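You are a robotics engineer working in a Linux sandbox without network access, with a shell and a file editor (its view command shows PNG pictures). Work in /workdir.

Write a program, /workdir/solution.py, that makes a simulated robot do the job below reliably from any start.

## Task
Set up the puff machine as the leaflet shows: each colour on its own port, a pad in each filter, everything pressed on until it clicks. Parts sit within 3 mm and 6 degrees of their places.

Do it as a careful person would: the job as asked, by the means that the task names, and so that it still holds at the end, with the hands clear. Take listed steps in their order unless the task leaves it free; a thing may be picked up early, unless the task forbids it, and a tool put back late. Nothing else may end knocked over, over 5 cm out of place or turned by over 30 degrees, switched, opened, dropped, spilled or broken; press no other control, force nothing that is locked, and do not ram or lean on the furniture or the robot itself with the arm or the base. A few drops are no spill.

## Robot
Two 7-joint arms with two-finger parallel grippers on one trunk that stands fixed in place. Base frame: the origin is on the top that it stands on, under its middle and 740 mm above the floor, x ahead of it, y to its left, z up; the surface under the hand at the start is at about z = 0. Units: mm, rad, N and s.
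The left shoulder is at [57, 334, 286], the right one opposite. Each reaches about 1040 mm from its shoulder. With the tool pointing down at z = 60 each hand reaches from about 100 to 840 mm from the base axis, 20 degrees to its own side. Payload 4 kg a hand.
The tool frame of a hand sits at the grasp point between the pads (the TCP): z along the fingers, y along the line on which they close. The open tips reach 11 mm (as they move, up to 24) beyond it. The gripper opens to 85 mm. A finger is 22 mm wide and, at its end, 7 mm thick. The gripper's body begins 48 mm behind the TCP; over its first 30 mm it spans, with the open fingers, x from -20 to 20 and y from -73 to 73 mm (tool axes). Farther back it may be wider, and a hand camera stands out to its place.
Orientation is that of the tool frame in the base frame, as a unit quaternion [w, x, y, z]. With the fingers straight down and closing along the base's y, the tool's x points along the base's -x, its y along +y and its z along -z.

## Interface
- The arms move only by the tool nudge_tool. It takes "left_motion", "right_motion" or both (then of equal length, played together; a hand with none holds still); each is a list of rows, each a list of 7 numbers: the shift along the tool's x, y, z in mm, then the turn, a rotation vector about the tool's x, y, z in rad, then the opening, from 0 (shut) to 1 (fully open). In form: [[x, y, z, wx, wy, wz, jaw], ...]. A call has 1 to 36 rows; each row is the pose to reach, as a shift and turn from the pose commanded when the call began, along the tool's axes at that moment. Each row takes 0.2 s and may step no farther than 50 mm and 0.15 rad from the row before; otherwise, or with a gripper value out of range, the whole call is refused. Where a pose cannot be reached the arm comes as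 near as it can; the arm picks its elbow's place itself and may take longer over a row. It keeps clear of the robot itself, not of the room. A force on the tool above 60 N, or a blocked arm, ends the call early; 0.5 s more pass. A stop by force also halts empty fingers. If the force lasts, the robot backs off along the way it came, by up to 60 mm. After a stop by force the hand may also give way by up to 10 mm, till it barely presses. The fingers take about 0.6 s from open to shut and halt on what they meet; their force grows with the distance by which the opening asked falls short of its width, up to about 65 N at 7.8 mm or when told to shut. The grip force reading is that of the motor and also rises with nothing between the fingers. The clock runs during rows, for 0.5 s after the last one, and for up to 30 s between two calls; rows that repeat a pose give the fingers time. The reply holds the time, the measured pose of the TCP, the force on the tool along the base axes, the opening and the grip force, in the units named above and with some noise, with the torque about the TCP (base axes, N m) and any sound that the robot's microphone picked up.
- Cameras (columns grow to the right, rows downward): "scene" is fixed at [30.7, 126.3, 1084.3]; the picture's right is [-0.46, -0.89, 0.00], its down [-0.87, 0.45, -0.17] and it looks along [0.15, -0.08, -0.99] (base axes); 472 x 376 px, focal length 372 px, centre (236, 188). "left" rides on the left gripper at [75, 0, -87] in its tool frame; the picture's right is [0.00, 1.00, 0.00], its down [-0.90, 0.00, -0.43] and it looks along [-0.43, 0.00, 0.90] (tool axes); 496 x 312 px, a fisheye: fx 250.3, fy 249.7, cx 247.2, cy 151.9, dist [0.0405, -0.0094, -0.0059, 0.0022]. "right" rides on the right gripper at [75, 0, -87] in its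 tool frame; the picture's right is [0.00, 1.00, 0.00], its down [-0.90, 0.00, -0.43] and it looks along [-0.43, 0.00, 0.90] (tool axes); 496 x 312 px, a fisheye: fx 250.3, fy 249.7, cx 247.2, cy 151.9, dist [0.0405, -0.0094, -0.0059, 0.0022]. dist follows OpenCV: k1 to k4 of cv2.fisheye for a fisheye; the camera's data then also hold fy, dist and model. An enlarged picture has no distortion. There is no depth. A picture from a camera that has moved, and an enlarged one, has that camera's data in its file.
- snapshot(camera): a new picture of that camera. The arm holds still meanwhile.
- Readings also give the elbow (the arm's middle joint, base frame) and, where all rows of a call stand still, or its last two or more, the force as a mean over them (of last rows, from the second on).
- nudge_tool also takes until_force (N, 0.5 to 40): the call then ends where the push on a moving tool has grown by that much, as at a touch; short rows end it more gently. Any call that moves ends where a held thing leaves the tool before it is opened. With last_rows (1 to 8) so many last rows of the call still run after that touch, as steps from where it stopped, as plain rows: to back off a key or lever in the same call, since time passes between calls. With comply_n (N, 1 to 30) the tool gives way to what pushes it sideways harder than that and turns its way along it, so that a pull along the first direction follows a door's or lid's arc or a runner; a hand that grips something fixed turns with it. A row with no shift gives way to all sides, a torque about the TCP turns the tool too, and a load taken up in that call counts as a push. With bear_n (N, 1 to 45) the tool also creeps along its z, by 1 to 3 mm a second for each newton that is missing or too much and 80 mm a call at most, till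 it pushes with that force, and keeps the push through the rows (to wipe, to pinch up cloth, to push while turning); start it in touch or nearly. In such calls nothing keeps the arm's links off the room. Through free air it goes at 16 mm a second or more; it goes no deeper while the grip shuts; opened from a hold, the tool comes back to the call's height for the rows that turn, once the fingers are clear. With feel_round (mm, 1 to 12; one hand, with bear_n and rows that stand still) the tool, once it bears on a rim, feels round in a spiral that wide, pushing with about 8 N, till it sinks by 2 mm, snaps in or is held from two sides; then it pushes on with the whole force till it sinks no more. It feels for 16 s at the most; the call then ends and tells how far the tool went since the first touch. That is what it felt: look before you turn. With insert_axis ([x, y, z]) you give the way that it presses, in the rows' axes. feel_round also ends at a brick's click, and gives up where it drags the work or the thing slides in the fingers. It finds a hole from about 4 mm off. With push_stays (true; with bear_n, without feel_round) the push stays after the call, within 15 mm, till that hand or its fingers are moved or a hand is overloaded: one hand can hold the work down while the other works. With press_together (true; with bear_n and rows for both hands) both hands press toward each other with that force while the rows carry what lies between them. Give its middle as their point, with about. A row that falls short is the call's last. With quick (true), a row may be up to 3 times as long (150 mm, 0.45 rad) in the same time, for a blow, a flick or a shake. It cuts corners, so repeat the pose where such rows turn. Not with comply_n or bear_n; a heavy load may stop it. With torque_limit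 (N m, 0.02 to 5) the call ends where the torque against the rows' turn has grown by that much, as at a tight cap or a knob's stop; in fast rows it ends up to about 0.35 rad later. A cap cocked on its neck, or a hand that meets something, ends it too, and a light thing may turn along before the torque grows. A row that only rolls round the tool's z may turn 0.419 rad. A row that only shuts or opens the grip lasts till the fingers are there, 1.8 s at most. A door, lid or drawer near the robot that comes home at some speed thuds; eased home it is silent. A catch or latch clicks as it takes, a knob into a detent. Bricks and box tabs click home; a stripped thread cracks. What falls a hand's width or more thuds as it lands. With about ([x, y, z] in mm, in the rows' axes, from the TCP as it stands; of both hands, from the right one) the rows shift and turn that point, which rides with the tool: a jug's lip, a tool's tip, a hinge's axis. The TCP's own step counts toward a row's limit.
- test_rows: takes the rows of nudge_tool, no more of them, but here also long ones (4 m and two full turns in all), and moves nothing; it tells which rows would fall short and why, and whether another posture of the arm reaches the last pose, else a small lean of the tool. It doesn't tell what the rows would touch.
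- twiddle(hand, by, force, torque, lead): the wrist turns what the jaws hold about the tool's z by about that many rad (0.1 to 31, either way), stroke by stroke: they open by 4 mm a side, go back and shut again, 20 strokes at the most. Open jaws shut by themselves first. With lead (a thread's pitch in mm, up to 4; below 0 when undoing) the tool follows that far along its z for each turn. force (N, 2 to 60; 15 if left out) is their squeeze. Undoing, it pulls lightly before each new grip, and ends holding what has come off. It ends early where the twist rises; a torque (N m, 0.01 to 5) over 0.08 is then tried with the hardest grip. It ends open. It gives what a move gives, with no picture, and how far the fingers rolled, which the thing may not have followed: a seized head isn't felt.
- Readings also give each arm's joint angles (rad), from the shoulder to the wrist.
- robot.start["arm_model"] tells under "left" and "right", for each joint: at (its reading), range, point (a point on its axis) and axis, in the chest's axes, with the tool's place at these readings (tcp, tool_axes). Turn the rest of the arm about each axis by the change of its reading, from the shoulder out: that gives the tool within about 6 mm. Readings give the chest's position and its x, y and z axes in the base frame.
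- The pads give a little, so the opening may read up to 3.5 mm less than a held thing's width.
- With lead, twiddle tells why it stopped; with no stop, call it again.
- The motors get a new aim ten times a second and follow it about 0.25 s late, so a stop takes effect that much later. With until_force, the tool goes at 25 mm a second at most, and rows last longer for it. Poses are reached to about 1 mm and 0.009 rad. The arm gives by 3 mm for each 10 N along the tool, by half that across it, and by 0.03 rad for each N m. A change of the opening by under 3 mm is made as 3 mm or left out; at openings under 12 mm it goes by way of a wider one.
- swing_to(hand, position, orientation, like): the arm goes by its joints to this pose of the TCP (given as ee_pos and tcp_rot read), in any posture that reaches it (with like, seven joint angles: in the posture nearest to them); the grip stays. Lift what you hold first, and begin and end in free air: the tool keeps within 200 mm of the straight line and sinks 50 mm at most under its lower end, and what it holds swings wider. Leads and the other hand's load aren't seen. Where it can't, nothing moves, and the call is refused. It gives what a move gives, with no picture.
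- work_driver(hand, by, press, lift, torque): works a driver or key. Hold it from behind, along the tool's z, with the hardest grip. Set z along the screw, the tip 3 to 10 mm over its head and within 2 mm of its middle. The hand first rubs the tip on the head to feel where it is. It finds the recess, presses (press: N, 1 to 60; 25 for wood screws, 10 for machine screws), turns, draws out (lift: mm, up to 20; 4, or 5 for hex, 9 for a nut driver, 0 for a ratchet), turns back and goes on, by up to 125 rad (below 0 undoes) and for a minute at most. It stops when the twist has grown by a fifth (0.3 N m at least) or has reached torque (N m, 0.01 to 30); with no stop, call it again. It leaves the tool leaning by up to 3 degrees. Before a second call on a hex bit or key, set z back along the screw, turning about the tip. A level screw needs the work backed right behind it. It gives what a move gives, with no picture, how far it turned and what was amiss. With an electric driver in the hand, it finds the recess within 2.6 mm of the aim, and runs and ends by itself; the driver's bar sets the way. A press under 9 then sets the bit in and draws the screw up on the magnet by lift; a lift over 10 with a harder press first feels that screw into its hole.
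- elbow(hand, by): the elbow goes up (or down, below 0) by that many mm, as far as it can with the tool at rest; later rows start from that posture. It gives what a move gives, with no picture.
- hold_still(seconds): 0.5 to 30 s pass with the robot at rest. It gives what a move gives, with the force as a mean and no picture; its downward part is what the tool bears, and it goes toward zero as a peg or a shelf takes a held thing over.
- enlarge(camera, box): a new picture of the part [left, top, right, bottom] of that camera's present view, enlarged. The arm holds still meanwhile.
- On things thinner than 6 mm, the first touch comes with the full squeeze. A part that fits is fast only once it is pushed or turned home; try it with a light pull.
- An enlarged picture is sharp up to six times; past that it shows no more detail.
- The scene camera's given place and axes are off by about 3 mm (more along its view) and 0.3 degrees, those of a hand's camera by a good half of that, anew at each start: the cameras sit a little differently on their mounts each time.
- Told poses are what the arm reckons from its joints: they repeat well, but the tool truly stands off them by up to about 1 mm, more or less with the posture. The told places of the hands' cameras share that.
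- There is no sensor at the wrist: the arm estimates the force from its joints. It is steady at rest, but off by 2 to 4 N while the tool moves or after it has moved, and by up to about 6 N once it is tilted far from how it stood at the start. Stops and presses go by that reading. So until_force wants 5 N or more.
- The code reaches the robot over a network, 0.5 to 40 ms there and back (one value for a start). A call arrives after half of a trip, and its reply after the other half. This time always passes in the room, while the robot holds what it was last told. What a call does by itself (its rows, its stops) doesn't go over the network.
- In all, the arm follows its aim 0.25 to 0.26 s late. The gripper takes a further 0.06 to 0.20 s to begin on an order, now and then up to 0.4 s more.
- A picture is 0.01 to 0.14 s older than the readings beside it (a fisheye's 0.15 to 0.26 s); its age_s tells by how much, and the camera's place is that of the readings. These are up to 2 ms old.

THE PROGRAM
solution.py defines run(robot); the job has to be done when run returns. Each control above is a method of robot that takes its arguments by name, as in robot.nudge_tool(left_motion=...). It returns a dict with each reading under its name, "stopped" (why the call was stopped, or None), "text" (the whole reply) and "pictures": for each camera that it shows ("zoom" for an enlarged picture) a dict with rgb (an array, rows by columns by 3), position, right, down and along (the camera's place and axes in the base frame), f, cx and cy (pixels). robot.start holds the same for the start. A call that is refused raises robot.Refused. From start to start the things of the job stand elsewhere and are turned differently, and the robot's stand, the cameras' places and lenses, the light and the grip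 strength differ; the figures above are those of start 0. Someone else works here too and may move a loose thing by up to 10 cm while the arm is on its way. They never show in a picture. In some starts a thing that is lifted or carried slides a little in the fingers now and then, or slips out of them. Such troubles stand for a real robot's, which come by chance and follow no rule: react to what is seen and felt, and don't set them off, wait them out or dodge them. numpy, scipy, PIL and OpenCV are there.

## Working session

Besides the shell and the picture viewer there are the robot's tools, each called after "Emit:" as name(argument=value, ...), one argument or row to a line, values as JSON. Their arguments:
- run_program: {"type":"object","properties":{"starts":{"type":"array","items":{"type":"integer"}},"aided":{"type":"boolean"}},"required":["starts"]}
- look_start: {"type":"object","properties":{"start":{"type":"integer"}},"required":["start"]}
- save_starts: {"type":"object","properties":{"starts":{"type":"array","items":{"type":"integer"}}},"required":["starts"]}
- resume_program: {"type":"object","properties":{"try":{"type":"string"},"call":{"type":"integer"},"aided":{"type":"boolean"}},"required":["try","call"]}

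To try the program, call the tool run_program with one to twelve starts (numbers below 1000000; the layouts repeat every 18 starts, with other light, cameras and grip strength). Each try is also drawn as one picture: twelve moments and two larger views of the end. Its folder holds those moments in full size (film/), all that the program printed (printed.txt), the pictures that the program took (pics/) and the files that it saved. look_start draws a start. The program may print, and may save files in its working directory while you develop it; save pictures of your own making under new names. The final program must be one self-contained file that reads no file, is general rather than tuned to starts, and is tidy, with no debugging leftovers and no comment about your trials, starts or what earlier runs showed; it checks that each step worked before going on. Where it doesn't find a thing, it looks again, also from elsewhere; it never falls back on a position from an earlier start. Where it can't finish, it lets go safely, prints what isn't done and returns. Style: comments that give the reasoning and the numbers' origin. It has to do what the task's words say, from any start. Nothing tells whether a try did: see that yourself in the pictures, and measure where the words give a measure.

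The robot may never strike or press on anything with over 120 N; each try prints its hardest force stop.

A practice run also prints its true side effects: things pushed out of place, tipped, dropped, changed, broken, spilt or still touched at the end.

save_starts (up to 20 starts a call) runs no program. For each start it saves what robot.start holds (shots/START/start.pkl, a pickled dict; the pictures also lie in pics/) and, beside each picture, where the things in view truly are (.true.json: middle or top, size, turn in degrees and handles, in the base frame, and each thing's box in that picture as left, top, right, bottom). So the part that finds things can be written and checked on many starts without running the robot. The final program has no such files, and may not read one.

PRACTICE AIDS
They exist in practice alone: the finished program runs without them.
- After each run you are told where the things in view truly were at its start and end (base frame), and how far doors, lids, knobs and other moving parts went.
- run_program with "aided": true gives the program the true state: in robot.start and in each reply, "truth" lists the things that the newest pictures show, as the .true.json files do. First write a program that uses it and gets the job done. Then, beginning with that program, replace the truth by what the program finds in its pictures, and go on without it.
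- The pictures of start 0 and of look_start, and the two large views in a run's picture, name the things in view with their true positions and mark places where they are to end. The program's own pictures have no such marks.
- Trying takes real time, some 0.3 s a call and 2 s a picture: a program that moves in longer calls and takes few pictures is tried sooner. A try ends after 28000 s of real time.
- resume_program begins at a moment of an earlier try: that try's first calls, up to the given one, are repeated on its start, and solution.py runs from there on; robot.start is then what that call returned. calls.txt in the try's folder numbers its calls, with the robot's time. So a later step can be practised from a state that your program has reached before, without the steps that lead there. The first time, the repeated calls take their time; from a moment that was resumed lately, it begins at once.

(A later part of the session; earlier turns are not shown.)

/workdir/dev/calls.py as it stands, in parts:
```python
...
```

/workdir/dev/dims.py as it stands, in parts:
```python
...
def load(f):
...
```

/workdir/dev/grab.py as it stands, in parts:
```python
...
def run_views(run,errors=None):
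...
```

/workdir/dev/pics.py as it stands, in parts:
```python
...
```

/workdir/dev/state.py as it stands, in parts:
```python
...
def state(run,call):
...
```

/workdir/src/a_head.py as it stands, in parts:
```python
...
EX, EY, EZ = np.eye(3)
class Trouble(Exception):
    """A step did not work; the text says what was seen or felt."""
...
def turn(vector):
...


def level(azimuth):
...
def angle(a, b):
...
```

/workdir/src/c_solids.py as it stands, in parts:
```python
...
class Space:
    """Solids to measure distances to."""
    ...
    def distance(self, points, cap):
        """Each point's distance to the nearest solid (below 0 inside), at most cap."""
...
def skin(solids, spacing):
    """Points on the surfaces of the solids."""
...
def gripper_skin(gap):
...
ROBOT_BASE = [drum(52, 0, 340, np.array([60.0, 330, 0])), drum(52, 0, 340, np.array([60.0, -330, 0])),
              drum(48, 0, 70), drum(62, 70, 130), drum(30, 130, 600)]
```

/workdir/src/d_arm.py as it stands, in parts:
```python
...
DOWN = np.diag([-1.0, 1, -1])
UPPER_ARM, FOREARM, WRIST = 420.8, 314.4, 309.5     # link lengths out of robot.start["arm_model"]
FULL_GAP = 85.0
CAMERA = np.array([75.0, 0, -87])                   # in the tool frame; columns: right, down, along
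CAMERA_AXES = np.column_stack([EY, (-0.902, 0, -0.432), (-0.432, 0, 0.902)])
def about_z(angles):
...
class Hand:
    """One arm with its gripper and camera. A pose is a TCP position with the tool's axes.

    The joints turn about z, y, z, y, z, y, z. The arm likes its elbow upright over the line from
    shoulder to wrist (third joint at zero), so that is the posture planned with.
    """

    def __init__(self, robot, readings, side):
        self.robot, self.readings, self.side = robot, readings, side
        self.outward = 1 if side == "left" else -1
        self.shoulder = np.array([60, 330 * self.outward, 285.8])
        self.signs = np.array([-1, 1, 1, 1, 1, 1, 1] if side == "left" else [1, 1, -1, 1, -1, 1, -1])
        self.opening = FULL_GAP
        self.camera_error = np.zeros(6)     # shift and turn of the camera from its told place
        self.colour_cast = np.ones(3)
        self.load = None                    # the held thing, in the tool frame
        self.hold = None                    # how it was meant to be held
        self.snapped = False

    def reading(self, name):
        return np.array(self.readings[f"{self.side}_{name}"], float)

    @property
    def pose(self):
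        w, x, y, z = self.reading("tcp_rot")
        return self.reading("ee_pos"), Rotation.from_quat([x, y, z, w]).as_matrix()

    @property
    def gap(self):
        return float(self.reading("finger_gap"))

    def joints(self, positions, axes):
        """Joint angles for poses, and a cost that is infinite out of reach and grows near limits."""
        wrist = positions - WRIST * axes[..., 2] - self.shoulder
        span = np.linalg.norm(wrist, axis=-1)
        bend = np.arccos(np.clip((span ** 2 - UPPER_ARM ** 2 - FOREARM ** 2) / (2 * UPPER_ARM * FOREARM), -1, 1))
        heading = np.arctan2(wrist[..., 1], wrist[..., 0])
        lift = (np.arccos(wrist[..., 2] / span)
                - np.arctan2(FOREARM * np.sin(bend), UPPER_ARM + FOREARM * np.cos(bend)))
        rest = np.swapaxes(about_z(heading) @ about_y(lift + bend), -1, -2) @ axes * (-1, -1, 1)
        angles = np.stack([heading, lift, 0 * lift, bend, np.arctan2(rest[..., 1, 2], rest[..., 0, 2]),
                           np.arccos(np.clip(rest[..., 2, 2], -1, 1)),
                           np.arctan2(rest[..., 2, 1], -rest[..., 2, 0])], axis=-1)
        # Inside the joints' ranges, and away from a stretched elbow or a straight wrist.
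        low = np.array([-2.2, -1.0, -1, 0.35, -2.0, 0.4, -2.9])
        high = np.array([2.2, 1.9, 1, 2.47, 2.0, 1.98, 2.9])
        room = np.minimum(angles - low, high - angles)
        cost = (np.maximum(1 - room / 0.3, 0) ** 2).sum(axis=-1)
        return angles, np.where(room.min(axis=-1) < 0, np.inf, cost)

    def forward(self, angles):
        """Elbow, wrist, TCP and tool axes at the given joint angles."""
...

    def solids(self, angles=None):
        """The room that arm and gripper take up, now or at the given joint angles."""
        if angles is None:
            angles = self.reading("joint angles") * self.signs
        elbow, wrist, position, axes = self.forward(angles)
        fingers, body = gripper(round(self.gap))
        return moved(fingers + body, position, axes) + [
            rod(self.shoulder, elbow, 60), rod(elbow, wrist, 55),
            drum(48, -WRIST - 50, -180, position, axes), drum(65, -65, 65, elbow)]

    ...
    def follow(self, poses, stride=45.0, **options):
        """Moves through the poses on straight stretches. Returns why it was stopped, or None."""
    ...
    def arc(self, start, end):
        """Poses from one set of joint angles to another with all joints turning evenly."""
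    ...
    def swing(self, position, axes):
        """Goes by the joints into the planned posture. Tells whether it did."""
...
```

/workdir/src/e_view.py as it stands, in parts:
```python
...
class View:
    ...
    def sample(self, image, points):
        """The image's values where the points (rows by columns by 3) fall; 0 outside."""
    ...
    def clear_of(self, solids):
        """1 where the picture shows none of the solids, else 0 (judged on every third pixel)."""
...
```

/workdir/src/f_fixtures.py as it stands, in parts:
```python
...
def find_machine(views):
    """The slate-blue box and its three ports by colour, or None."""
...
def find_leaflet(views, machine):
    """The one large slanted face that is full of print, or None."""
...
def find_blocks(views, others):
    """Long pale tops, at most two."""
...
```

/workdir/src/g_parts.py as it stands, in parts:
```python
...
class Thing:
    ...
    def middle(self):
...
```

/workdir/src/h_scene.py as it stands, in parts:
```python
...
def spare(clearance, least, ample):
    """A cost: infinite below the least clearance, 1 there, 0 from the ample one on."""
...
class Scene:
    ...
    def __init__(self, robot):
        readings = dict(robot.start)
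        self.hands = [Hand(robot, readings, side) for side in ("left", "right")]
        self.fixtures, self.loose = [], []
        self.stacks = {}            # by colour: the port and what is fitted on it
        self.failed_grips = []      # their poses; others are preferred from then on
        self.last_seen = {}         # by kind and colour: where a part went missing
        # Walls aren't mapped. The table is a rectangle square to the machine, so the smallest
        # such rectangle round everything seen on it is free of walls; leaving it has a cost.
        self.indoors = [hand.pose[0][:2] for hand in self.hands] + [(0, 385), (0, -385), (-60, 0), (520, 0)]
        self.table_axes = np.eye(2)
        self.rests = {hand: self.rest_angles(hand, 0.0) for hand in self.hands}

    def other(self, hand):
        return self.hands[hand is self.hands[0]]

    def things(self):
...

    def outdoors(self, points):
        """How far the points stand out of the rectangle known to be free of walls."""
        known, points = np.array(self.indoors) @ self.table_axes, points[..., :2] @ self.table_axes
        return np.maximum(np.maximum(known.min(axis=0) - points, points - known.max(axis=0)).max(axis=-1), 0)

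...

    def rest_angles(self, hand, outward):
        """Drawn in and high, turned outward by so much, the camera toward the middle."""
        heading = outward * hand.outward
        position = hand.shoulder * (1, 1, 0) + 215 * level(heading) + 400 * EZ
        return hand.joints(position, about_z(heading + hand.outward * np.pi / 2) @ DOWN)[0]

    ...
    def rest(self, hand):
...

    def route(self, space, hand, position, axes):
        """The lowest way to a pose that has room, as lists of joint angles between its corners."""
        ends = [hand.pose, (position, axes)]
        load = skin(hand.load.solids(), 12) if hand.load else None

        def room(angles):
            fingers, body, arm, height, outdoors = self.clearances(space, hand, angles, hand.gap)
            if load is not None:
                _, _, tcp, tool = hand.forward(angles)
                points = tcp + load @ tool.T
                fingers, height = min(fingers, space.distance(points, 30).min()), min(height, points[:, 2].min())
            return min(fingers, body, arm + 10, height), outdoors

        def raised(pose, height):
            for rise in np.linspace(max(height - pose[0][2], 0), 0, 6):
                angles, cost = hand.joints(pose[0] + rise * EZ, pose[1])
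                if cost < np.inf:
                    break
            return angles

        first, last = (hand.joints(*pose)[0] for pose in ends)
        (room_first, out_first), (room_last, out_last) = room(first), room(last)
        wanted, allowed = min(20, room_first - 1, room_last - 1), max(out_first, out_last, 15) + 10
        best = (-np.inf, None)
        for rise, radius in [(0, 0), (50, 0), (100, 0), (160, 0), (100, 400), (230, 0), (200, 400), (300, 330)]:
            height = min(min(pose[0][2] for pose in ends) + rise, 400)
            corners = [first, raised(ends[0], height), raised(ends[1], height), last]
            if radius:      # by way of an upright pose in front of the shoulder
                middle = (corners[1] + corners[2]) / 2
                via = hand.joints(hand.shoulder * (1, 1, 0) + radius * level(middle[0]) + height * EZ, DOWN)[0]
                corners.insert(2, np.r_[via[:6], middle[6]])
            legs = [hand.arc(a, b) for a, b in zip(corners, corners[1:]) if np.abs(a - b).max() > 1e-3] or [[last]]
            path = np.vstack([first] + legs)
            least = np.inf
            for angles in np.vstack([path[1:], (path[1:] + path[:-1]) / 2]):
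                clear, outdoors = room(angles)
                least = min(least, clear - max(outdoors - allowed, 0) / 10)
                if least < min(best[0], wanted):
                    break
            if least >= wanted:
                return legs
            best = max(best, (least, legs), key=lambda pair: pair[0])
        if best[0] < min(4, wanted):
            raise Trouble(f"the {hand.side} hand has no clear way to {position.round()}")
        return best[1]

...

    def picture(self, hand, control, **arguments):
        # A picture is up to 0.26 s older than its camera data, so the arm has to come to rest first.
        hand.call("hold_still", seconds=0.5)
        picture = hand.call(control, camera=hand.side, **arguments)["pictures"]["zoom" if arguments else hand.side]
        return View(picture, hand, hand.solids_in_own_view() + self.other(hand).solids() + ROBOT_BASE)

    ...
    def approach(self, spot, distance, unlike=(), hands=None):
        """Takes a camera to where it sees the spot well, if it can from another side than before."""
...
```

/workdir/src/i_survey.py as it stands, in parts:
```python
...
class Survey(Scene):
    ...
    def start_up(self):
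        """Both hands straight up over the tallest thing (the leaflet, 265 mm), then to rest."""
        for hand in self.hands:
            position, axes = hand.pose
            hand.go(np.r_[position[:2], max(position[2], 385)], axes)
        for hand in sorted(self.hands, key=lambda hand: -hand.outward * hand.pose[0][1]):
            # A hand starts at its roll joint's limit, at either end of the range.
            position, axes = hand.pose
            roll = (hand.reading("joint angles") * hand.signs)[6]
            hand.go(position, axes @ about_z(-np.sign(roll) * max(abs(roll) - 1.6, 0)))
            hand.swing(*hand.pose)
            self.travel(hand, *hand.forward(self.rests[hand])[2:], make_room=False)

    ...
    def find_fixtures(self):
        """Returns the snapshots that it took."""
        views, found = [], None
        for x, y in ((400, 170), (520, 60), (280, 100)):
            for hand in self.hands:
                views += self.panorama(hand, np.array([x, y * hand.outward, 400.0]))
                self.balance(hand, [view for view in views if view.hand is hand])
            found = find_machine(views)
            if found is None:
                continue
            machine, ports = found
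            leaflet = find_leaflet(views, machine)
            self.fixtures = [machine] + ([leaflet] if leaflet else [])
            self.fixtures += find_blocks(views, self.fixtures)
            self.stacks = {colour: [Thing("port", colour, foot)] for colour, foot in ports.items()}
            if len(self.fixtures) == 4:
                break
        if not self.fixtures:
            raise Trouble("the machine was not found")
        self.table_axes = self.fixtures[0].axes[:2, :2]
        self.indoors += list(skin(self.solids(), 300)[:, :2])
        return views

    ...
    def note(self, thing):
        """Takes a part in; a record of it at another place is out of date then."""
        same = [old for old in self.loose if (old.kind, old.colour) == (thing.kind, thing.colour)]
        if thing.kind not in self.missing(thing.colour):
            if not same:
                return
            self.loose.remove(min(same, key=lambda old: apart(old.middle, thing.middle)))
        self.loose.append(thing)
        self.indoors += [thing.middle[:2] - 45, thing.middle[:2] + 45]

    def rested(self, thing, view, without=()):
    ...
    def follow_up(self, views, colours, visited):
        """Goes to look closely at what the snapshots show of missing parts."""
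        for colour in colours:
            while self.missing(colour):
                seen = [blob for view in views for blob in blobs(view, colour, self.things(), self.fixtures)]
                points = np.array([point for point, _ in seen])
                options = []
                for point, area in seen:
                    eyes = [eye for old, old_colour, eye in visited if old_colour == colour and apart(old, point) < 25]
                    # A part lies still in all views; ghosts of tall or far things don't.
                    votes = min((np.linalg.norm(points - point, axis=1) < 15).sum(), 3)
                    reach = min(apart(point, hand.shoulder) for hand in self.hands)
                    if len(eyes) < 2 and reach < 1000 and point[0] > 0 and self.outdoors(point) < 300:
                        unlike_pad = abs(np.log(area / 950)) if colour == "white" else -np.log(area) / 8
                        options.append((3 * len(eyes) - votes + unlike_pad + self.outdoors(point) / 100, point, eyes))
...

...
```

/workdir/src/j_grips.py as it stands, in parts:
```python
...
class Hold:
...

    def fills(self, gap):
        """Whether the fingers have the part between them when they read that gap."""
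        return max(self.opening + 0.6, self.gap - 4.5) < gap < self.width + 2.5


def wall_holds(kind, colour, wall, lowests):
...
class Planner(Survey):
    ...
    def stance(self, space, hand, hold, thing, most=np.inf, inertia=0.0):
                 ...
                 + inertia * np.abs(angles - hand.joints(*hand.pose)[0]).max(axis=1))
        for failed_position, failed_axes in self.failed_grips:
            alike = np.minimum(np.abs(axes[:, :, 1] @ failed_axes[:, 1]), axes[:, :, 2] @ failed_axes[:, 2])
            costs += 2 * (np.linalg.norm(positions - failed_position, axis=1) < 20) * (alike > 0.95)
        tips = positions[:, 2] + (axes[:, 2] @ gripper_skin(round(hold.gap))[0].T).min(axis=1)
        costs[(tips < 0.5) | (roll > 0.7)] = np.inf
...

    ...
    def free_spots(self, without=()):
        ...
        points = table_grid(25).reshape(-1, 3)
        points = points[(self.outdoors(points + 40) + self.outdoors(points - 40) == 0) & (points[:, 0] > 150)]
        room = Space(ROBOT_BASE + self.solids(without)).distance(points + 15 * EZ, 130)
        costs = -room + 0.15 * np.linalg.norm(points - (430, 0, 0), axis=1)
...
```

Emit:
run_program(
  starts=[0],
  aided=true,
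)

```text
start 0: the program ran to its end; ended at 89 s after 48 calls; force stops 0; side effects: none; picture: runs/017_start0/film.png
truly, at the start (base frame, mm): filter pad middle [234.0, 426.0, 7.0], turned 8.0 degrees; filter pad middle [345.0, -349.0, 7.0], turned 5.0 degrees; green filter cup middle [369.0, 257.0, 15.0], turned 35.0 degrees; green filter cover middle [146.0, -19.0, 15.0], turned -99.0 degrees; green seal middle [419.0, -344.0, 10.0], turned 125.0 degrees; green e-cigarette middle [336.0, 433.0, 56.0], turned -87.0 degrees; red filter cup middle [214.0, -291.0, 15.0], turned 24.0 degrees; red filter cover middle [155.0, 64.0, 15.0], turned -119.0 degrees; red seal middle [396.0, 390.0, 9.0], turned -121.0 degrees; red e-cigarette middle [407.0, -179.0, 56.0], turned -94.0 degrees; flow tube middle [404.0, -223.0, 58.0], turned -94.0 degrees; puff machine leaflet middle [631.0, 219.0, 133.0], turned -86.0 degrees; parts block middle [410.0, -134.0, 12.0], turned -94.0 degrees; parts block middle [338.0, 388.0, 12.0], turned -87.0 degrees
truly, at the end (base frame, mm): filter pad middle [234.0, 426.0, 7.0], turned 8.0 degrees; filter pad middle [345.0, -349.0, 7.0], turned 5.0 degrees; green filter cup middle [369.0, 257.0, 15.0], turned 35.0 degrees; green filter cover middle [146.0, -19.0, 15.0], turned -99.0 degrees; green seal middle [419.0, -344.0, 10.0], turned 125.0 degrees; green e-cigarette middle [336.0, 433.0, 56.0], turned -87.0 degrees; red filter cup middle [214.0, -291.0, 15.0], turned 24.0 degrees; red filter cover middle [155.0, 64.0, 15.0], turned -119.0 degrees; red seal middle [396.0, 390.0, 9.0], turned -121.0 degrees; red e-cigarette middle [407.0, -179.0, 56.0], turned -94.0 degrees; flow tube middle [404.0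, -223.0, 58.0], turned -94.0 degrees; parts block middle [338.0, 388.0, 12.0], turned -87.0 degrees
330 5.0 -> 5.0 dz 0.0 dt 0.9 [ 0.  -0.1  0.2]
330 9.0 -> 9.0 dz 0.0 dt 0.9 [0.  0.1 0. ]
330 166.0 -> 166.0 dz -0.1 dt 0.8 [ 0.4  0.6 -0.3]
330 59.0 -> 60.0 dz -0.5 dt 0.8 [-0.1  0.   0. ]
400 1.0 -> 1.0 dz 0.0 dt 0.8 [ 0.1 -0.1  0.1]
400 14.0 -> 14.0 dz -0.9 dt 0.8 [0.  0.1 0.1]
400 38.0 -> 38.0 dz 0.0 dt 0.8 [ 0.1 -0.1  0. ]
400 6.0 -> 6.0 dz 0.0 dt 0.8 [ 0.1 -0.1  0. ]
500 12.0 -> 12.0 dz 0.0 dt 0.8 [ 0.  -0.2 -0.1]
500 26.0 -> 26.0 dz 0.0 dt 0.9 [0.1 0.  0.4]
500 80.0 -> 60.0 dz 4.9 dt 1.1 [ 0.   0.2 -0.2]
500 18.0 -> 18.0 dz 0.0 dt 0.9 [0.3 0.  0. ]
260 3.0 -> 3.0 dz 0.0 dt 0.9 [ 0.  -0.1  0. ]
260 26.0 -> 26.0 dz 0.0 dt 0.8 [ 0.   0.  -0.5]
260 171.0 -> 171.0 dz 0.0 dt 0.8 [0.  0.1 0.2]
260 66.0 -> 67.0 dz 0.1 dt 0.8 [-0.2 -0.1  0. ]
775, 0.631, 0.004]
right_force: [-1.7, -0.2, -0.3]
right_torque: [0.04, -0.3, 0.27]
right_finger_gap: 85.1
right_grip_force: 0.1
right_joint angles: [0.489, -0.311, 0.319, 1.801, 0.091, 1.632, 1.189]
right_elbow: [-49.0, -395.0, 687.0]
right hand out of reach, approached as far as the arm can: row 1
chest position: [-0.0, -0.0, 285.8]
chest axes: [[1.0, 0.0, 0.0], [0.0, 1.0, 0.0], [0.0, 0.0, 1.0]]
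```

```bash
cd /workdir; python - <<'E'
import pickle
d=pickle.load(open('/workdir/shots/0/start.pkl','rb'))
print(d['arm_model']['right']['range'], d['arm_model']['left']['range'])
E
cat > /tmp/t.py <<'E'
exec(open('/workdir/dev/grab.py').read())
import matplotlib
E
python -c "import matplotlib" ; cat > /tmp/t.py <<'E'
exec(open('/workdir/dev/grab.py').read())
def table_corners(views, fixtures, known):
    axes=fixtures[0].axes; solids=[s for f in fixtures for s in f.solids()]
    masks=[v.clear_of(v.robot_solids+solids) for v in views]
    known=np.array(known)@axes[:2,:2]; low,high=known.min(0),known.max(0)
    for k,side in itertools.product((0,1),(-1,1)):
        outward=(low,high)[side>0][k]+side*np.arange(-20,400,4.0); along=np.arange(low[1-k],high[1-k],20)
        points=outward[:,None,None]*axes[:,k]+along[:,None]*axes[:,1-k]
        steps=[]
        for v,m in zip(views,masks):
            shade=np.log(v.sample(v.rgb,points)+5); shade[v.sample(m,points)<0.99]=np.nan
            steps.append(np.abs(shade[4:]-shade[:-4]).max(axis=2))
        steps=np.hstack(steps); n=np.isfinite(steps).sum(1); med=np.array([np.median(s[np.isfinite(s)]) if np.isfinite(s).any() else 1 for s in steps])
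        j=np.argmax((med>0.035)|(n<12)) if ((med>0.035)|(n<12)).any() else len(med)-1
        print('  ',(side*axes[:2,k]).round(),'known',abs(outward[5]).round(),'edge',abs(outward[j]).round(),'n',n[j],'before %.3f'%(med[:max(j-3,1)].max()),'peak',med[j:j+8].max().round(3), (100*med[max(j-4,0):j+8]).round().astype(int))
for run in ('015_start2','015_start1','015_start3','015_start5','013_start6','013_start8','013_start4','014_start0'):
    V,f=run_views(run,[[0]*6]*2)
    vs=[v for v in V.values() if v.fisheye is not None][:8]
    machine,ports=find_machine(vs); fx=[machine,find_leaflet(vs,machine)]; fx+=find_blocks(vs,fx)
    print(run,np.degrees(machine.place[2]).round(1)); table_corners(vs,fx,[(0,385),(0,-385),(-60,0),(520,0)]+list(skin([s for x in fx for s in x.solids()],300)[:,:2]))
E
python /tmp/t.py
```

```text
[[-3.05433, 3.05433], [-2.19911, 2.19911], [-3.05433, 3.05433], [0.03491, 2.53073], [-3.05433, 3.05433], [-2.04204, 2.04204], [-3.05433, 3.05433]] [[-3.05433, 3.05433], [-2.19911, 2.19911], [-3.05433, 3.05433], [0.03491, 2.53073], [-3.05433, 3.05433], [-2.04204, 2.04204], [-3.05433, 3.05433]]
015_start2 -0.7
   [-1.  0.] known 60.0 edge 76.0 n 111 before 0.013 peak 0.533 [ 1  1  2  2  4 14 24 45 53 41 19 10]
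   [ 1. -0.] known 961.0 edge 1165.0 n 31 before 0.014 peak 0.097 [ 1  1  1  2  4  3  9 10  9  8  7  5]
   [-0. -1.] known 405.0 edge 385.0 n 44 before 0.036 peak 0.082 [4 4 5 7 8 8 8 5]
   [0. 1.] known 385.0 edge 401.0 n 200 before 0.016 peak 0.167 [ 1  2  2  2  4 10 14 17 15 13  9  6]
015_start1 89.6
   [-0. -1.] known 450.0 edge 670.0 n 94 before 0.013 peak 0.436 [ 1  1  1  2  5  8 16 26 34 44 30 16]
   [0. 1.] known 385.0 edge 585.0 n 99 before 0.014 peak 0.149 [ 1  1  1  3  8 13 15 13  8  5  4  5]
   [ 1. -0.] known 718.0 edge 698.0 n 46 before 0.035 peak 0.109 [ 4  5  7  9 11  8  6 11]
   [-1.  0.] known 60.0 edge 92.0 n 107 before 0.029 peak 0.263 [ 2  2  2  3  5 10 19 25 26 23 18 10]
015_start3 89.7
   [-0. -1.] known 425.0 edge 625.0 n 102 before 0.016 peak 0.272 [ 1  1  1  3  7 15 20 23 27 24 13  6]
   [0. 1.] known 410.0 edge 634.0 n 103 before 0.023 peak 0.151 [ 2  3  3  3  6 12 15 14 11  7  5  4]
   [ 1. -0.] known 762.0 edge 750.0 n 53 before 0.022 peak 0.164 [ 2  3  5  6  8 10  5  5 10 16]
   [-1.  0.] known 60.0 edge 44.0 n 118 before 0.024 peak 0.216 [ 2  4  8 16 21 22 18 15 10]
015_start5 90.3
   [ 0. -1.] known 385.0 edge 525.0 n 103 before 0.011 peak 0.329 [ 1  1  1  2  4 10 24 30 33 24 18  8]
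   [-0.  1.] known 468.0 edge 732.0 n 74 before 0.017 peak 0.134 [ 1  1  1  1  4  8 12 13 13 10  6  4]
   [1. 0.] known 735.0 edge 747.0 n 76 before 0.008 peak 0.152 [ 1  1  2  3  5  6  7  4  3  8 12 15]
   [-1. -0.] known 60.0 edge 44.0 n 118 before 0.031 peak 0.187 [ 3  4  6 11 17 19 17 16 10]
013_start6 90.3
   [ 0. -1.] known 385.0 edge 533.0 n 97 before 0.015 peak 0.51 [ 1  1  1  3 11 26 46 48 51 26  7  4]
   [-0.  1.] known 493.0 edge 729.0 n 80 before 0.019 peak 0.077 [1 1 1 2 4 6 7 8 7 6 6 5]
   [1. 0.] known 677.0 edge 749.0 n 67 before 0.013 peak 0.105 [ 1  1  2  3  4  5  6  5  4  5  8 10]
   [-1. -0.] known 60.0 edge 48.0 n 117 before 0.023 peak 0.194 [ 2  3  5  9 14 18 19 16 10  6]
013_start8 90.3
   [ 0. -1.] known 415.0 edge 679.0 n 89 before 0.023 peak 0.394 [ 1  1  1  2  5 12 23 33 39 30 19 10]
   [-0.  1.] known 385.0 edge 577.0 n 98 before 0.023 peak 0.163 [ 2  2  2  3  6 12 16 16 14  9  5  4]
   [1. 0.] known 717.0 edge 745.0 n 37 before 0.021 peak 0.16 [ 2  2  3  3  4  5  7  8  5  7 10 16]
   [-1. -0.] known 60.0 edge 44.0 n 111 before 0.029 peak 0.259 [ 3  4  6 11 19 23 26 19 15]
013_start4 90.4
   [ 0. -1.] known 385.0 edge 529.0 n 102 before 0.016 peak 0.276 [ 1  1  1  2  5 14 26 28 27 22 12  5]
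   [-0.  1.] known 474.0 edge 726.0 n 77 before 0.020 peak 0.115 [ 1  2  2  3  6 10 12 10  8  5  4  3]
   [1. 0.] known 763.0 edge 747.0 n 63 before 0.032 peak 0.121 [ 3  4  6  6  6  4  4  8 12]
   [-1. -0.] known 60.0 edge 48.0 n 114 before 0.024 peak 0.255 [ 2  3  6 11 18 26 23 18 11  7]
014_start0 89.7
   [-0. -1.] known 385.0 edge 529.0 n 101 before 0.012 peak 0.5 [ 1  1  1  3 11 26 41 50 49 30 16  6]
   [0. 1.] known 497.0 edge 737.0 n 72 before 0.014 peak 0.098 [ 1  1  1  3  7  9 10  8  6  5  4  4]
   [ 1. -0.] known 746.0 edge 754.0 n 83 before 0.008 peak 0.139 [ 1  1  2  3  4  6  7  7  3  8 10 14]
   [-1.  0.] known 60.0 edge 44.0 n 119 before 0.021 peak 0.184 [ 2  4  8 13 18 18 17 13  9]Traceback (most recent call last):
  File "<string>", line 1, in <module>
    import matplotlib
ModuleNotFoundError: No module named 'matplotlib'
```

```bash
cd /workdir; python dev/calls.py 015_start3 196 209 | cut -c1-170; python dev/calls.py 015_start2 217 220 | cut -c1-170;  python dev/calls.py 015_start2 279 282 | cut -c1-170; cat > /tmp/t.py <<'E'
exec(open('/workdir/dev/state.py').read())
job=state('015_start3',208)
for h in job.hands: print(h.pose[0],h.joints(*h.pose),h.reading('joint angles')*h.signs)
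for h in job.hands:
    try: job.rest(h)
    except (Trouble,Diverged) as e: print(repr(e))
try: job.approach(np.array([315.,0,0]),400)
except (Trouble,Diverged) as e: print(repr(e))
E
python /tmp/t.py
```

```text
196 nudge_tool left n2 jaw56.0 until_force=10.0 t310.1 p[213.2, -300.2, 36.9] F[-0.7, -0.8, 1.2] gap56.7 g0.1
197 nudge_tool left n1 jaw56.0 until_force=10.0 t310.9 p[213.1, -301.1, 29.8] F[-0.4, -0.8, 1.1] gap56.7 g0.1
198 nudge_tool left n1 jaw36.0  t312.0 p[213.0, -301.1, 29.8] F[-0.4, -0.9, 1.0] gap35.7 g0.0
199 nudge_tool left n1 jaw56.0  t313.1 p[213.1, -301.0, 29.7] F[-0.4, -0.7, 1.1] gap56.7 g0.0
200 nudge_tool left n4 jaw56.0  t314.4 p[212.4, -301.4, 89.8] F[0.3, -1.1, -0.7] gap56.7 g0.1
201 nudge_tool left n1 jaw56.0  t315.2 p[212.5, -301.4, 89.8] F[0.4, -1.1, -0.7] gap56.7 g0.0
202 nudge_tool left n4 jaw56.0  t316.5 p[214.1, -300.5, 114.2] F[-0.2, -1.5, -0.8] gap56.7 g0.0
203 hold_still left  t317.5 p[213.5, -300.9, 114.0] F[-0.5, -1.7, -0.8] gap56.7 g0.1
204 enlarge left 
205 nudge_tool left n4 jaw56.0  t320.1 p[213.1, -300.9, 174.0] F[0.7, -1.4, 0.0] gap56.7 g0.0
206 nudge_tool left n1 jaw85.0  t321.2 p[213.1, -301.0, 173.9] F[0.7, -1.4, 0.0] gap85.0 g0.1
207 nudge_tool right n1 jaw85.0  t323.3 p[265.9, -393.4, 399.4] F[0.5, -1.9, -0.2] gap85.0 g0.1
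208 nudge_tool left n1 jaw68.5  t332.7 p[213.1, -301.0, 173.9] F[0.9, -1.4, 0.3] gap68.2 g0.1
209 nudge_tool left n7 jaw68.5  t335.3 p[219.2, -58.5, 108.7] F[-0.9, -0.2, -0.5] gap68.2 g0.1
217 nudge_tool left n1 jaw36.0  t344.9 p[811.2, 110.3, 32.0] F[0.1, -0.1, 0.5] gap36.7 g0.1
218 nudge_tool left n4 jaw36.0  t346.2 p[811.3, 110.2, 56.6] F[-0.2, -0.9, -1.1] gap36.7 g0.1
219 nudge_tool left n3 jaw36.0  t347.5 p[811.4, 110.3, 117.2] F[-0.7, 0.0, 1.2] gap36.7 g0.0
220 nudge_tool left n5 jaw36.0  t349.0 p[628.6, 36.1, 185.3] F[1.3, -0.8, 0.4] gap36.7 g0.0
279 nudge_tool left n1 jaw36.0  t445.9 p[753.6, 89.9, 31.7] F[-0.7, -0.6, 2.4] gap39.6 g27.2
280 nudge_tool left n4 jaw36.0  t447.2 p[753.4, 89.6, 56.9] F[-0.9, -1.0, -0.5] gap39.6 g27.0
281 nudge_tool left n3 jaw36.0  t448.4 p[753.2, 90.3, 116.4] F[-0.8, -0.3, 0.7] gap39.6 g27.2
282 nudge_tool left n4 jaw36.0  t450.4 p[629.9, 32.8, 185.3] F[-0.1, 0.1, 0.7] gap39.6 g27.3
[ 213.1 -301.   173.9] (array([-1.33,  0.93,  0.  ,  0.8 ,  0.  ,  1.4 , -0.55]), array(0.)) [-1.32  0.94 -0.04  0.8   0.04  1.4  -0.56]
[ 265.9 -393.4  399.4] (array([-0.3 , -0.23, -0.  ,  1.76,  0.  ,  1.62, -1.57]), array(0.)) [-0.02 -0.24 -0.2   1.77 -0.05  1.62 -1.49]
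Trouble('the left hand has no clear way to [265. 394. 400.]')
Trouble('the left hand has no clear way to [393. -59. 274.]')
```

```bash
cd /workdir; python dev/pics.py 3 1 015_start5 859 862 865 015_start1 338 360 015_start5 878
```

```text
(no output)
```

View /tmp/a.png

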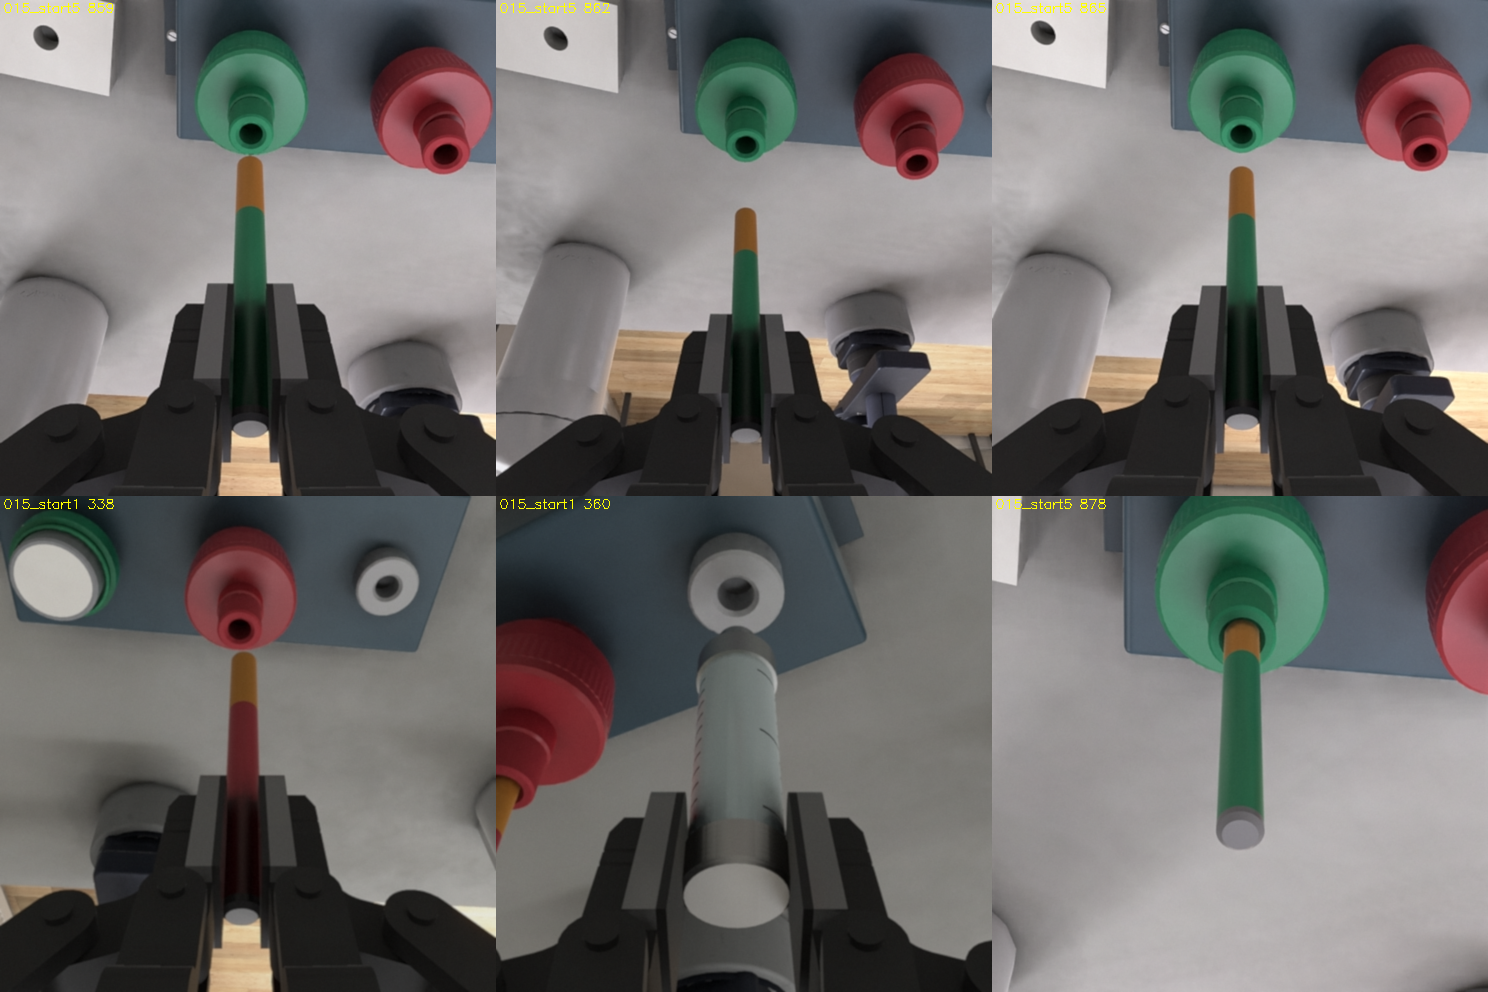

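```bash
cd /workdir; cp -r src /tmp/src_015; python - <<'E'
import re
def sub(f,a,b,n=1):
    s=open(f).read(); assert s.count(a)>=1,(f,a); assert n!=1 or s.count(a)==1,(f,a,s.count(a)); open(f,'w').write(s.replace(a,b))
f='src/d_arm.py'
sub(f,'''FULL_GAP = 85.0
''','''JOINT_LIMITS = np.array([3.05, 2.2, 3.05, 2.53, 3.05, 2.04, 3.05])    # from the same
FULL_GAP = 85.0
''')
sub(f,'''    The joints turn about z, y, z, y, z, y, z. The arm likes its elbow upright over the line from
    shoulder to wrist (third joint at zero), so that is the posture planned with.
''','''    The joints turn about z, y, z, y, z, y, z. Postures are planned with the elbow upright over
    the line from shoulder to wrist (third joint at zero).
''')
sub(f,'''    def joints(self, positions, axes):''','''    @property
    def angles(self):
        return self.reading("joint angles") * self.signs

    @property
    def filled(self):
        """Whether the fingers have something as wide as the hold between them."""
        least = max((self.hold.opening + self.hold.gap) / 2, self.hold.gap - 4.5)
        return least < self.gap < self.hold.width + 2.5 and self.reading("grip_force") > 3

    def joints(self, positions, axes):''')
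sub(f,'''        cost = (np.maximum(1 - room / 0.3, 0) ** 2).sum(axis=-1)
''','''        across = np.maximum(-self.outward * (wrist + self.shoulder)[..., 1] - 150, 0)    # into the other arm's room
        cost = (np.maximum(1 - room / 0.3, 0) ** 2).sum(axis=-1) + (across / 80) ** 2
''')
sub(f,'''    def solids(self, angles=None):
        """The room that arm and gripper take up, now or at the given joint angles."""
        if angles is None:
            angles = self.reading("joint angles") * self.signs
        elbow, wrist, position, axes = self.forward(angles)
''','''    def drift(self, poses):
        """The joint angles that the arm will truly have at each of the poses in turn.

        It turns its joints as little as it can, so a roll of the tool makes the elbow creep round.
        """
        angles = self.angles
        for position, axes in poses:
            for _ in range(3):
                _, _, positions, frames = self.forward(np.vstack([angles + 1e-5 * np.eye(7), angles]))
                twists = Rotation.from_matrix(np.vstack([frames[:7], [axes]]) @ frames[7].T).as_rotvec()
                moves = np.column_stack([np.vstack([positions[:7], position]) - positions[7], 300 * twists])
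                angles = angles + np.linalg.lstsq(moves[:7].T / 1e-5, moves[7], rcond=1e-3)[0]
            yield angles

    def solids(self, angles=None):
        """The room that arm and gripper take up, now or at the given joint angles."""
        elbow, wrist, position, axes = self.forward(self.angles if angles is None else angles)
''')
f='src/j_grips.py'
sub(f,'''
    def fills(self, gap):
        """Whether the fingers have the part between them when they read that gap."""
        return max(self.opening + 0.6, self.gap - 4.5) < gap < self.width + 2.5
''','')
sub(f,'''        for failed_position, failed_axes in self.failed_grips:
            alike = np.minimum(np.abs(axes[:, :, 1] @ failed_axes[:, 1]), axes[:, :, 2] @ failed_axes[:, 2])
            costs += 2 * (np.linalg.norm(positions - failed_position, axis=1) < 20) * (alike > 0.95)
''','''        for failed in self.failed_stances:
            alike = np.minimum(np.abs(axes[:, :, 1] @ failed.axes[:, 1]), axes[:, :, 2] @ failed.axes[:, 2])
            costs += (np.linalg.norm(positions - failed.position, axis=1) < 35) * (2 * (alike > 0.95) + (failed.hand is hand))
''')
sub(f,'''        points = points[(self.outdoors(points + 40) + self.outdoors(points - 40) == 0) & (points[:, 0] > 150)]
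''','''        points = points[(self.outdoors(points, 70) == 0) & (points[:, 0] > 150)]
''')
f='src/f_fixtures.py'
s=open(f).read()+'''

def find_table(views, fixtures, known):
    """Goes outward from known points on the table to its edges; gives two opposite corners.

    The table is a plain rectangle square to the machine. At its edge, whether a wall or a drop
    lies beyond, the shade steps by 8 % and more along a straight line; on its top by under 3 %.
    """
    axes, solids = fixtures[0].axes[:, :2], [solid for fixture in fixtures for solid in fixture.solids()]
    masks = [view.clear_of(view.robot_solids + solids) for view in views]
    bounds = np.array([(known @ axes).min(axis=0), (known @ axes).max(axis=0)])
    corners = bounds.copy()
    for end, k in itertools.product((0, 1), repeat=2):
        outward = bounds[end, k] + (2 * end - 1) * np.arange(-8, 500, 4.0)
        points = outward[:, None, None] * axes[:, k] + np.arange(*bounds[:, 1 - k], 20)[:, None] * axes[:, 1 - k]
        shades = np.ma.hstack([np.ma.array(np.log(view.sample(view.rgb, points) + 5),
                                           mask=np.dstack([view.sample(mask, points) < 0.99] * 3))
                               for view, mask in zip(views, masks)])
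        steps = np.abs(shades[4:] - shades[:-4]).max(axis=2)
        plain = (np.ma.median(steps, axis=1).filled(1) < 0.035) & (steps.count(axis=1) > 12)
        corners[end, k] = outward[2 + np.cumprod(plain).sum()]
    return corners @ axes.T
'''
open(f,'w').write(s)

f='src/h_scene.py'
s=open(f).read()
a=s.index('        self.failed_grips = []'); b=s.index('    def other(self')
s=s[:a]+'''        self.failed_stances = []    # others are preferred from then on
        self.last_seen = {}         # by kind and colour: where a part went missing
        # Walls aren't mapped; a rectangle square to the table is known to be free of them. At
        # first it holds the hands, the arms' columns, the way back of the mast and the work's place.
        self.indoors = np.array([hand.pose[0] for hand in self.hands] + [385 * EY, -385 * EY, -160 * EX, 520 * EX])
        self.table_axes = np.eye(3)[:, :2]
        self.rests = {hand: self.rest_angles(hand, 0.0) for hand in self.hands}

'''+s[b:]
a=s.index('    def outdoors(self'); b=s.index('    def rest_angles')
s=s[:a]+'''    def outdoors(self, points, radius=0.0):
        """How far balls round the points stand out of the rectangle known to be free of walls."""
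        known, points = self.indoors @ self.table_axes, points @ self.table_axes
        return np.maximum(np.maximum(known.min(axis=0) - points, points - known.max(axis=0)).max(axis=-1) + radius, 0)

    def arm_room(self, space, hand, angles):
        """The room round the arm's links (some 52 mm thick from their axes) and their way out of doors."""
        elbow, wrist, position, axes = hand.forward(angles)
        arm = np.vstack([np.linspace(position - 200 * axes[:, 2], wrist, 4), np.linspace(wrist, elbow, 8)[1:],
                         np.linspace(elbow, hand.shoulder, 9)[1:5]])
        return min(space.distance(arm, 110).min(), arm[:, 2].min()) - 52, self.outdoors(arm, 52).max()

    def clearances(self, space, hand, angles, gap):
        """Room round fingers, gripper body and arm; the fingers' height; the way out of doors."""
        position, axes = hand.forward(angles)[2:]
        fingers, body = (position + points @ axes.T for points in gripper_skin(round(gap)))
        arm, outdoors = self.arm_room(space, hand, angles)
        return (space.distance(fingers, 30).min(), min(space.distance(body, 40).min(), body[:, 2].min()),
                arm, fingers[:, 2].min(), max(self.outdoors(body).max(), outdoors))

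    def crowding(self, space, hand, angles, gap, tight=True):
        """The cost of a posture's nearness to things. Only gripping may come tight."""
        fingers, body, arm, height, outdoors = self.clearances(space, hand, angles, gap)
        if height < (0.5 if tight else 30) or (outdoors > 10 and not tight):
            return np.inf
        return (4 * spare(fingers, *((0.8, 6) if tight else (18, 30)))
                + 3 * spare(body, *((3.5, 18) if tight else (18, 40))) + 2 * spare(arm, 5, 45) + (outdoors / 6) ** 2)

'''+s[b:]
a=s.index('    def route(self'); b=s.index('    def picture(self')
s=s[:a]+'''    def route(self, space, hand, position, axes):
        """The lowest way to a pose that has room, as lists of joint angles between its corners."""
        ends = [hand.pose, (position, axes)]
        first, last = (hand.joints(*pose)[0] for pose in ends)
        load = skin(hand.load.solids(), 12) if hand.load else None

        def room(angles):
            fingers, body, arm, height, outdoors = self.clearances(space, hand, angles, hand.gap)
            if load is not None:
                _, _, tcp, tool = hand.forward(angles)
                points = tcp + load @ tool.T
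                fingers, height = min(fingers, space.distance(points, 30).min()), min(height, points[:, 2].min())
            return min(fingers, body, arm + 10, height), outdoors

        def raised(pose, height):
            for rise in np.linspace(max(height - pose[0][2], 0), 0, 6):
                angles, cost = hand.joints(pose[0] + rise * EZ, pose[1])
                if cost < np.inf:
                    break
            return angles

        def ways():
            """Straight, then ever higher, then by way of upright poses; the roll is done early or late."""
            for rise in (0, 50, 100, 160, 230):
                yield [raised(pose, min(min(ends[0][0][2], position[2]) + rise, 400)) for pose in ends]
            grid = [hand.shoulder * (1, 1, 0) + radius * level(-inward * hand.outward) + height * EZ for inward, radius, height
                    in itertools.product((0, 0.4, 0.8, 1.2), (270, 400, 540), (200, 300, 400))]
            grid.sort(key=lambda via: sum(np.linalg.norm(via - pose[0]) for pose in ends))
            for via, rise, roll in itertools.product(grid, (0, 80), ((first[6] + last[6]) / 2, first[6], last[6])):
                angles, cost = hand.joints(via, about_z(np.arctan2(*(via - hand.shoulder)[1::-1])) @ DOWN)
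                if cost < np.inf:
                    before, after = (raised(pose, min(pose[0][2] + rise, via[2])) for pose in ends)
                    yield [before, np.r_[angles[:6], roll], after]

        (room_first, out_first), (room_last, out_last) = room(first), room(last)
        wanted, allowed = min(20, room_first - 1, room_last - 1), max(out_first, out_last, 5)
        best = (min(4, wanted), None)
        for corners in ways():
            corners = [first, *corners, last]
            legs = [hand.arc(a, b) for a, b in zip(corners, corners[1:]) if np.abs(a - b).max() > 1e-3] or [[last]]
            path = np.vstack([first] + legs)
            samples, least = np.vstack([path[1:], (path[1:] + path[:-1]) / 2]), np.inf
            for k in np.argsort(np.arange(len(samples)) % 5, kind="stable"):       # coarse first
                clear, outdoors = room(samples[k])
                least = min(least, clear if outdoors <= allowed else min(clear, wanted) - (outdoors - allowed))
                if least < best[0]:
                    break
            else:
                best = (least + 1, legs)
            if least >= wanted - 1:
                return legs
        if best[1] is None:
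            raise Trouble(f"the {hand.side} hand has no clear way to {position.round()}")
        return best[1]

    def rows_without_harm(self, space, hand, path):
        """How many steps of a path the creeping elbow keeps off walls, things and the joints' limits."""
        def strain(angles):
            room, outdoors = self.arm_room(space, hand, angles)
            return max(outdoors, 25 - room, 200 * (np.abs(angles) + 0.1 - JOINT_LIMITS).max(), 0)

        for k, actual in enumerate(hand.drift(zip(*hand.forward(path)[2:]))):
            if strain(actual) > strain(path[k]) + 12:
                return k
        return len(path)

    def travel(self, hand, position, axes, make_room=True):
        if make_room:
            self.rest(self.other(hand))
        space = Space(ROBOT_BASE + self.solids() + self.other(hand).solids())
        # The arm lags its aim and so cuts corners; a repeated pose lets it catch up.
        path = np.vstack([[*leg, leg[-1]] for leg in self.route(space, hand, position, axes)])[:-1]
        while len(path):
            count = self.rows_without_harm(space, hand, path)
            if count < min(3, len(path)):       # a swing on the spot sets the elbow upright again
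                hand.swing(*hand.pose)
                count = max(self.rows_without_harm(space, hand, path), 3)
            stretch, path = np.vstack([hand.joints(*hand.pose)[0], path[:count]]), path[count:]
            poses = list(zip(*hand.forward(stretch)[2:]))
            stopped = hand.follow(poses[1:])
            if stopped:
                if "blocked" in stopped:
                    reached = np.abs(stretch - hand.joints(*hand.pose)[0]).max(axis=1).argmin()
                    hand.follow(poses[max(reached - 3, 0):reached + 1][::-1])
                raise Trouble(f"the {hand.side} hand was stopped on its way: {stopped}")
        # The next move starts best with an upright elbow, but a swing would loosen the hold on a load.
        if not hand.load and np.linalg.norm(hand.reading("elbow") - hand.forward(hand.joints(position, axes)[0])[0]) > 75:
            hand.swing(position, axes)
        if np.linalg.norm(hand.pose[0] - position) > 10 or angle(hand.pose[1][:, 0], axes[:, 0]) > 0.1:
            raise Trouble(f"the {hand.side} hand did not get to {position.round()}")

'''+s[b:]
open(f,'w').write(s)

f='src/i_survey.py'
sub(f,'roll = (hand.reading("joint angles") * hand.signs)[6]','roll = hand.angles[6]')
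sub(f,'''        self.table_axes = self.fixtures[0].axes[:2, :2]
        self.indoors += list(skin(self.solids(), 300)[:, :2])
''','''        self.table_axes = self.fixtures[0].axes[:, :2]
        known = np.vstack([skin(self.fixtures[0].solids(), 300), *(skin([column], 300) for column in ROBOT_BASE[:2])])
        self.indoors = np.vstack([self.indoors, known, find_table(views, self.fixtures, known * (1, 1, 0))]
                                 + [skin(block.solids(), 300) for block in self.fixtures if block.kind == "block"])
''')
sub(f,'''        self.indoors += [thing.middle[:2] - 45, thing.middle[:2] + 45]
''','''        self.indoors = np.vstack([self.indoors, thing.middle - thing.shape.radius, thing.middle + thing.shape.radius])
''')
sub(f,'self.outdoors(point) < 300','self.outdoors(point) < 200')
E
grep -n "ROBOT_BASE = " -A2 src/c_solids.py; cat dev/cases.py dev/caselib.py
```

```text
103:ROBOT_BASE = [drum(52, 0, 340, np.array([60.0, 330, 0])), drum(52, 0, 340, np.array([60.0, -330, 0])),
104-              drum(48, 0, 70), drum(62, 70, 130), drum(30, 130, 600)]
# replays survey runs and stores every take_in case (view, spot, colour, known things, fixtures)
exec(open('/workdir/dev/lib.py').read()); exec(open('/workdir/dev/replay.py').read())
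import copy
for run in sys.argv[1:]:
    fake=Fake(run); job=Survey(fake); cases=[]
    orig=Survey.take_in
    def ti(self,view,spot,colour,radius=45):
        cases.append(dict(k=fake.k,file=fake.files[fake.k],pic={a:b for a,b in view.picture.items() if a!='rgb'},err=view.hand.camera_error,cast=view.hand.colour_cast,rs=view.robot_solids,spot=spot,colour=colour,
            known=[(t.kind,t.colour,t.foot,t.axis) for t in self.things()],fix=[(f.kind,f.place,f.size) for f in self.fixtures]))
        return orig(self,view,spot,colour,radius)
    job.take_in=ti.__get__(job)
    try:
        job.survey()
        for colour in KINDS:
            for kind in job.missing(colour): job.search(kind,colour)
    except Diverged as e: print('diverged',e)
    pickle.dump((cases,truth_all(fake)),open(f'/workdir/runs/{run}/cases.pkl','wb')); print(run,len(cases),fake.k,len(fake.log))
exec(open('/workdir/dev/lib.py').read())
class H: pass
def load_case(c):
    h=H(); h.camera_error=c['err']; h.colour_cast=c['cast']
    v=View({**c['pic'],'rgb':cv2.imread(c['file'])[:,:,::-1].copy()},h,c['rs'])
    known=[Thing(*k) for k in c['known']]; fx=[]
    for k,p,s in c['fix']:
        f=Fixture(k,p); f.size=s; fx.append(f)
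    return v,known,fx
def cases(run): return pickle.load(open(f'/workdir/runs/{run}/cases.pkl','rb'))
def nearest_truth(T,th):
    name={'cup':'filter cup','cover':'filter cover'}.get(th.kind,th.kind); name={'pad':'filter pad','flow tube':'flow tube'}.get(th.kind,f'{th.colour} {name}')
    T=[t for t in T if t['name']==name]
    return min(T,key=lambda t:apart(t['centre'],th.middle)) if T else None
def desc(th,T):
    if th is None: return 'None'
    t=nearest_truth(T,th); return f'{th} q{th.quality:.2f} tilt {np.degrees(th.tilt):.0f} bottom {th.bottom:.1f}'+(f" /{t['tilt']} d{(th.middle-t['centre']).round(1).tolist()}" if t else '')
```

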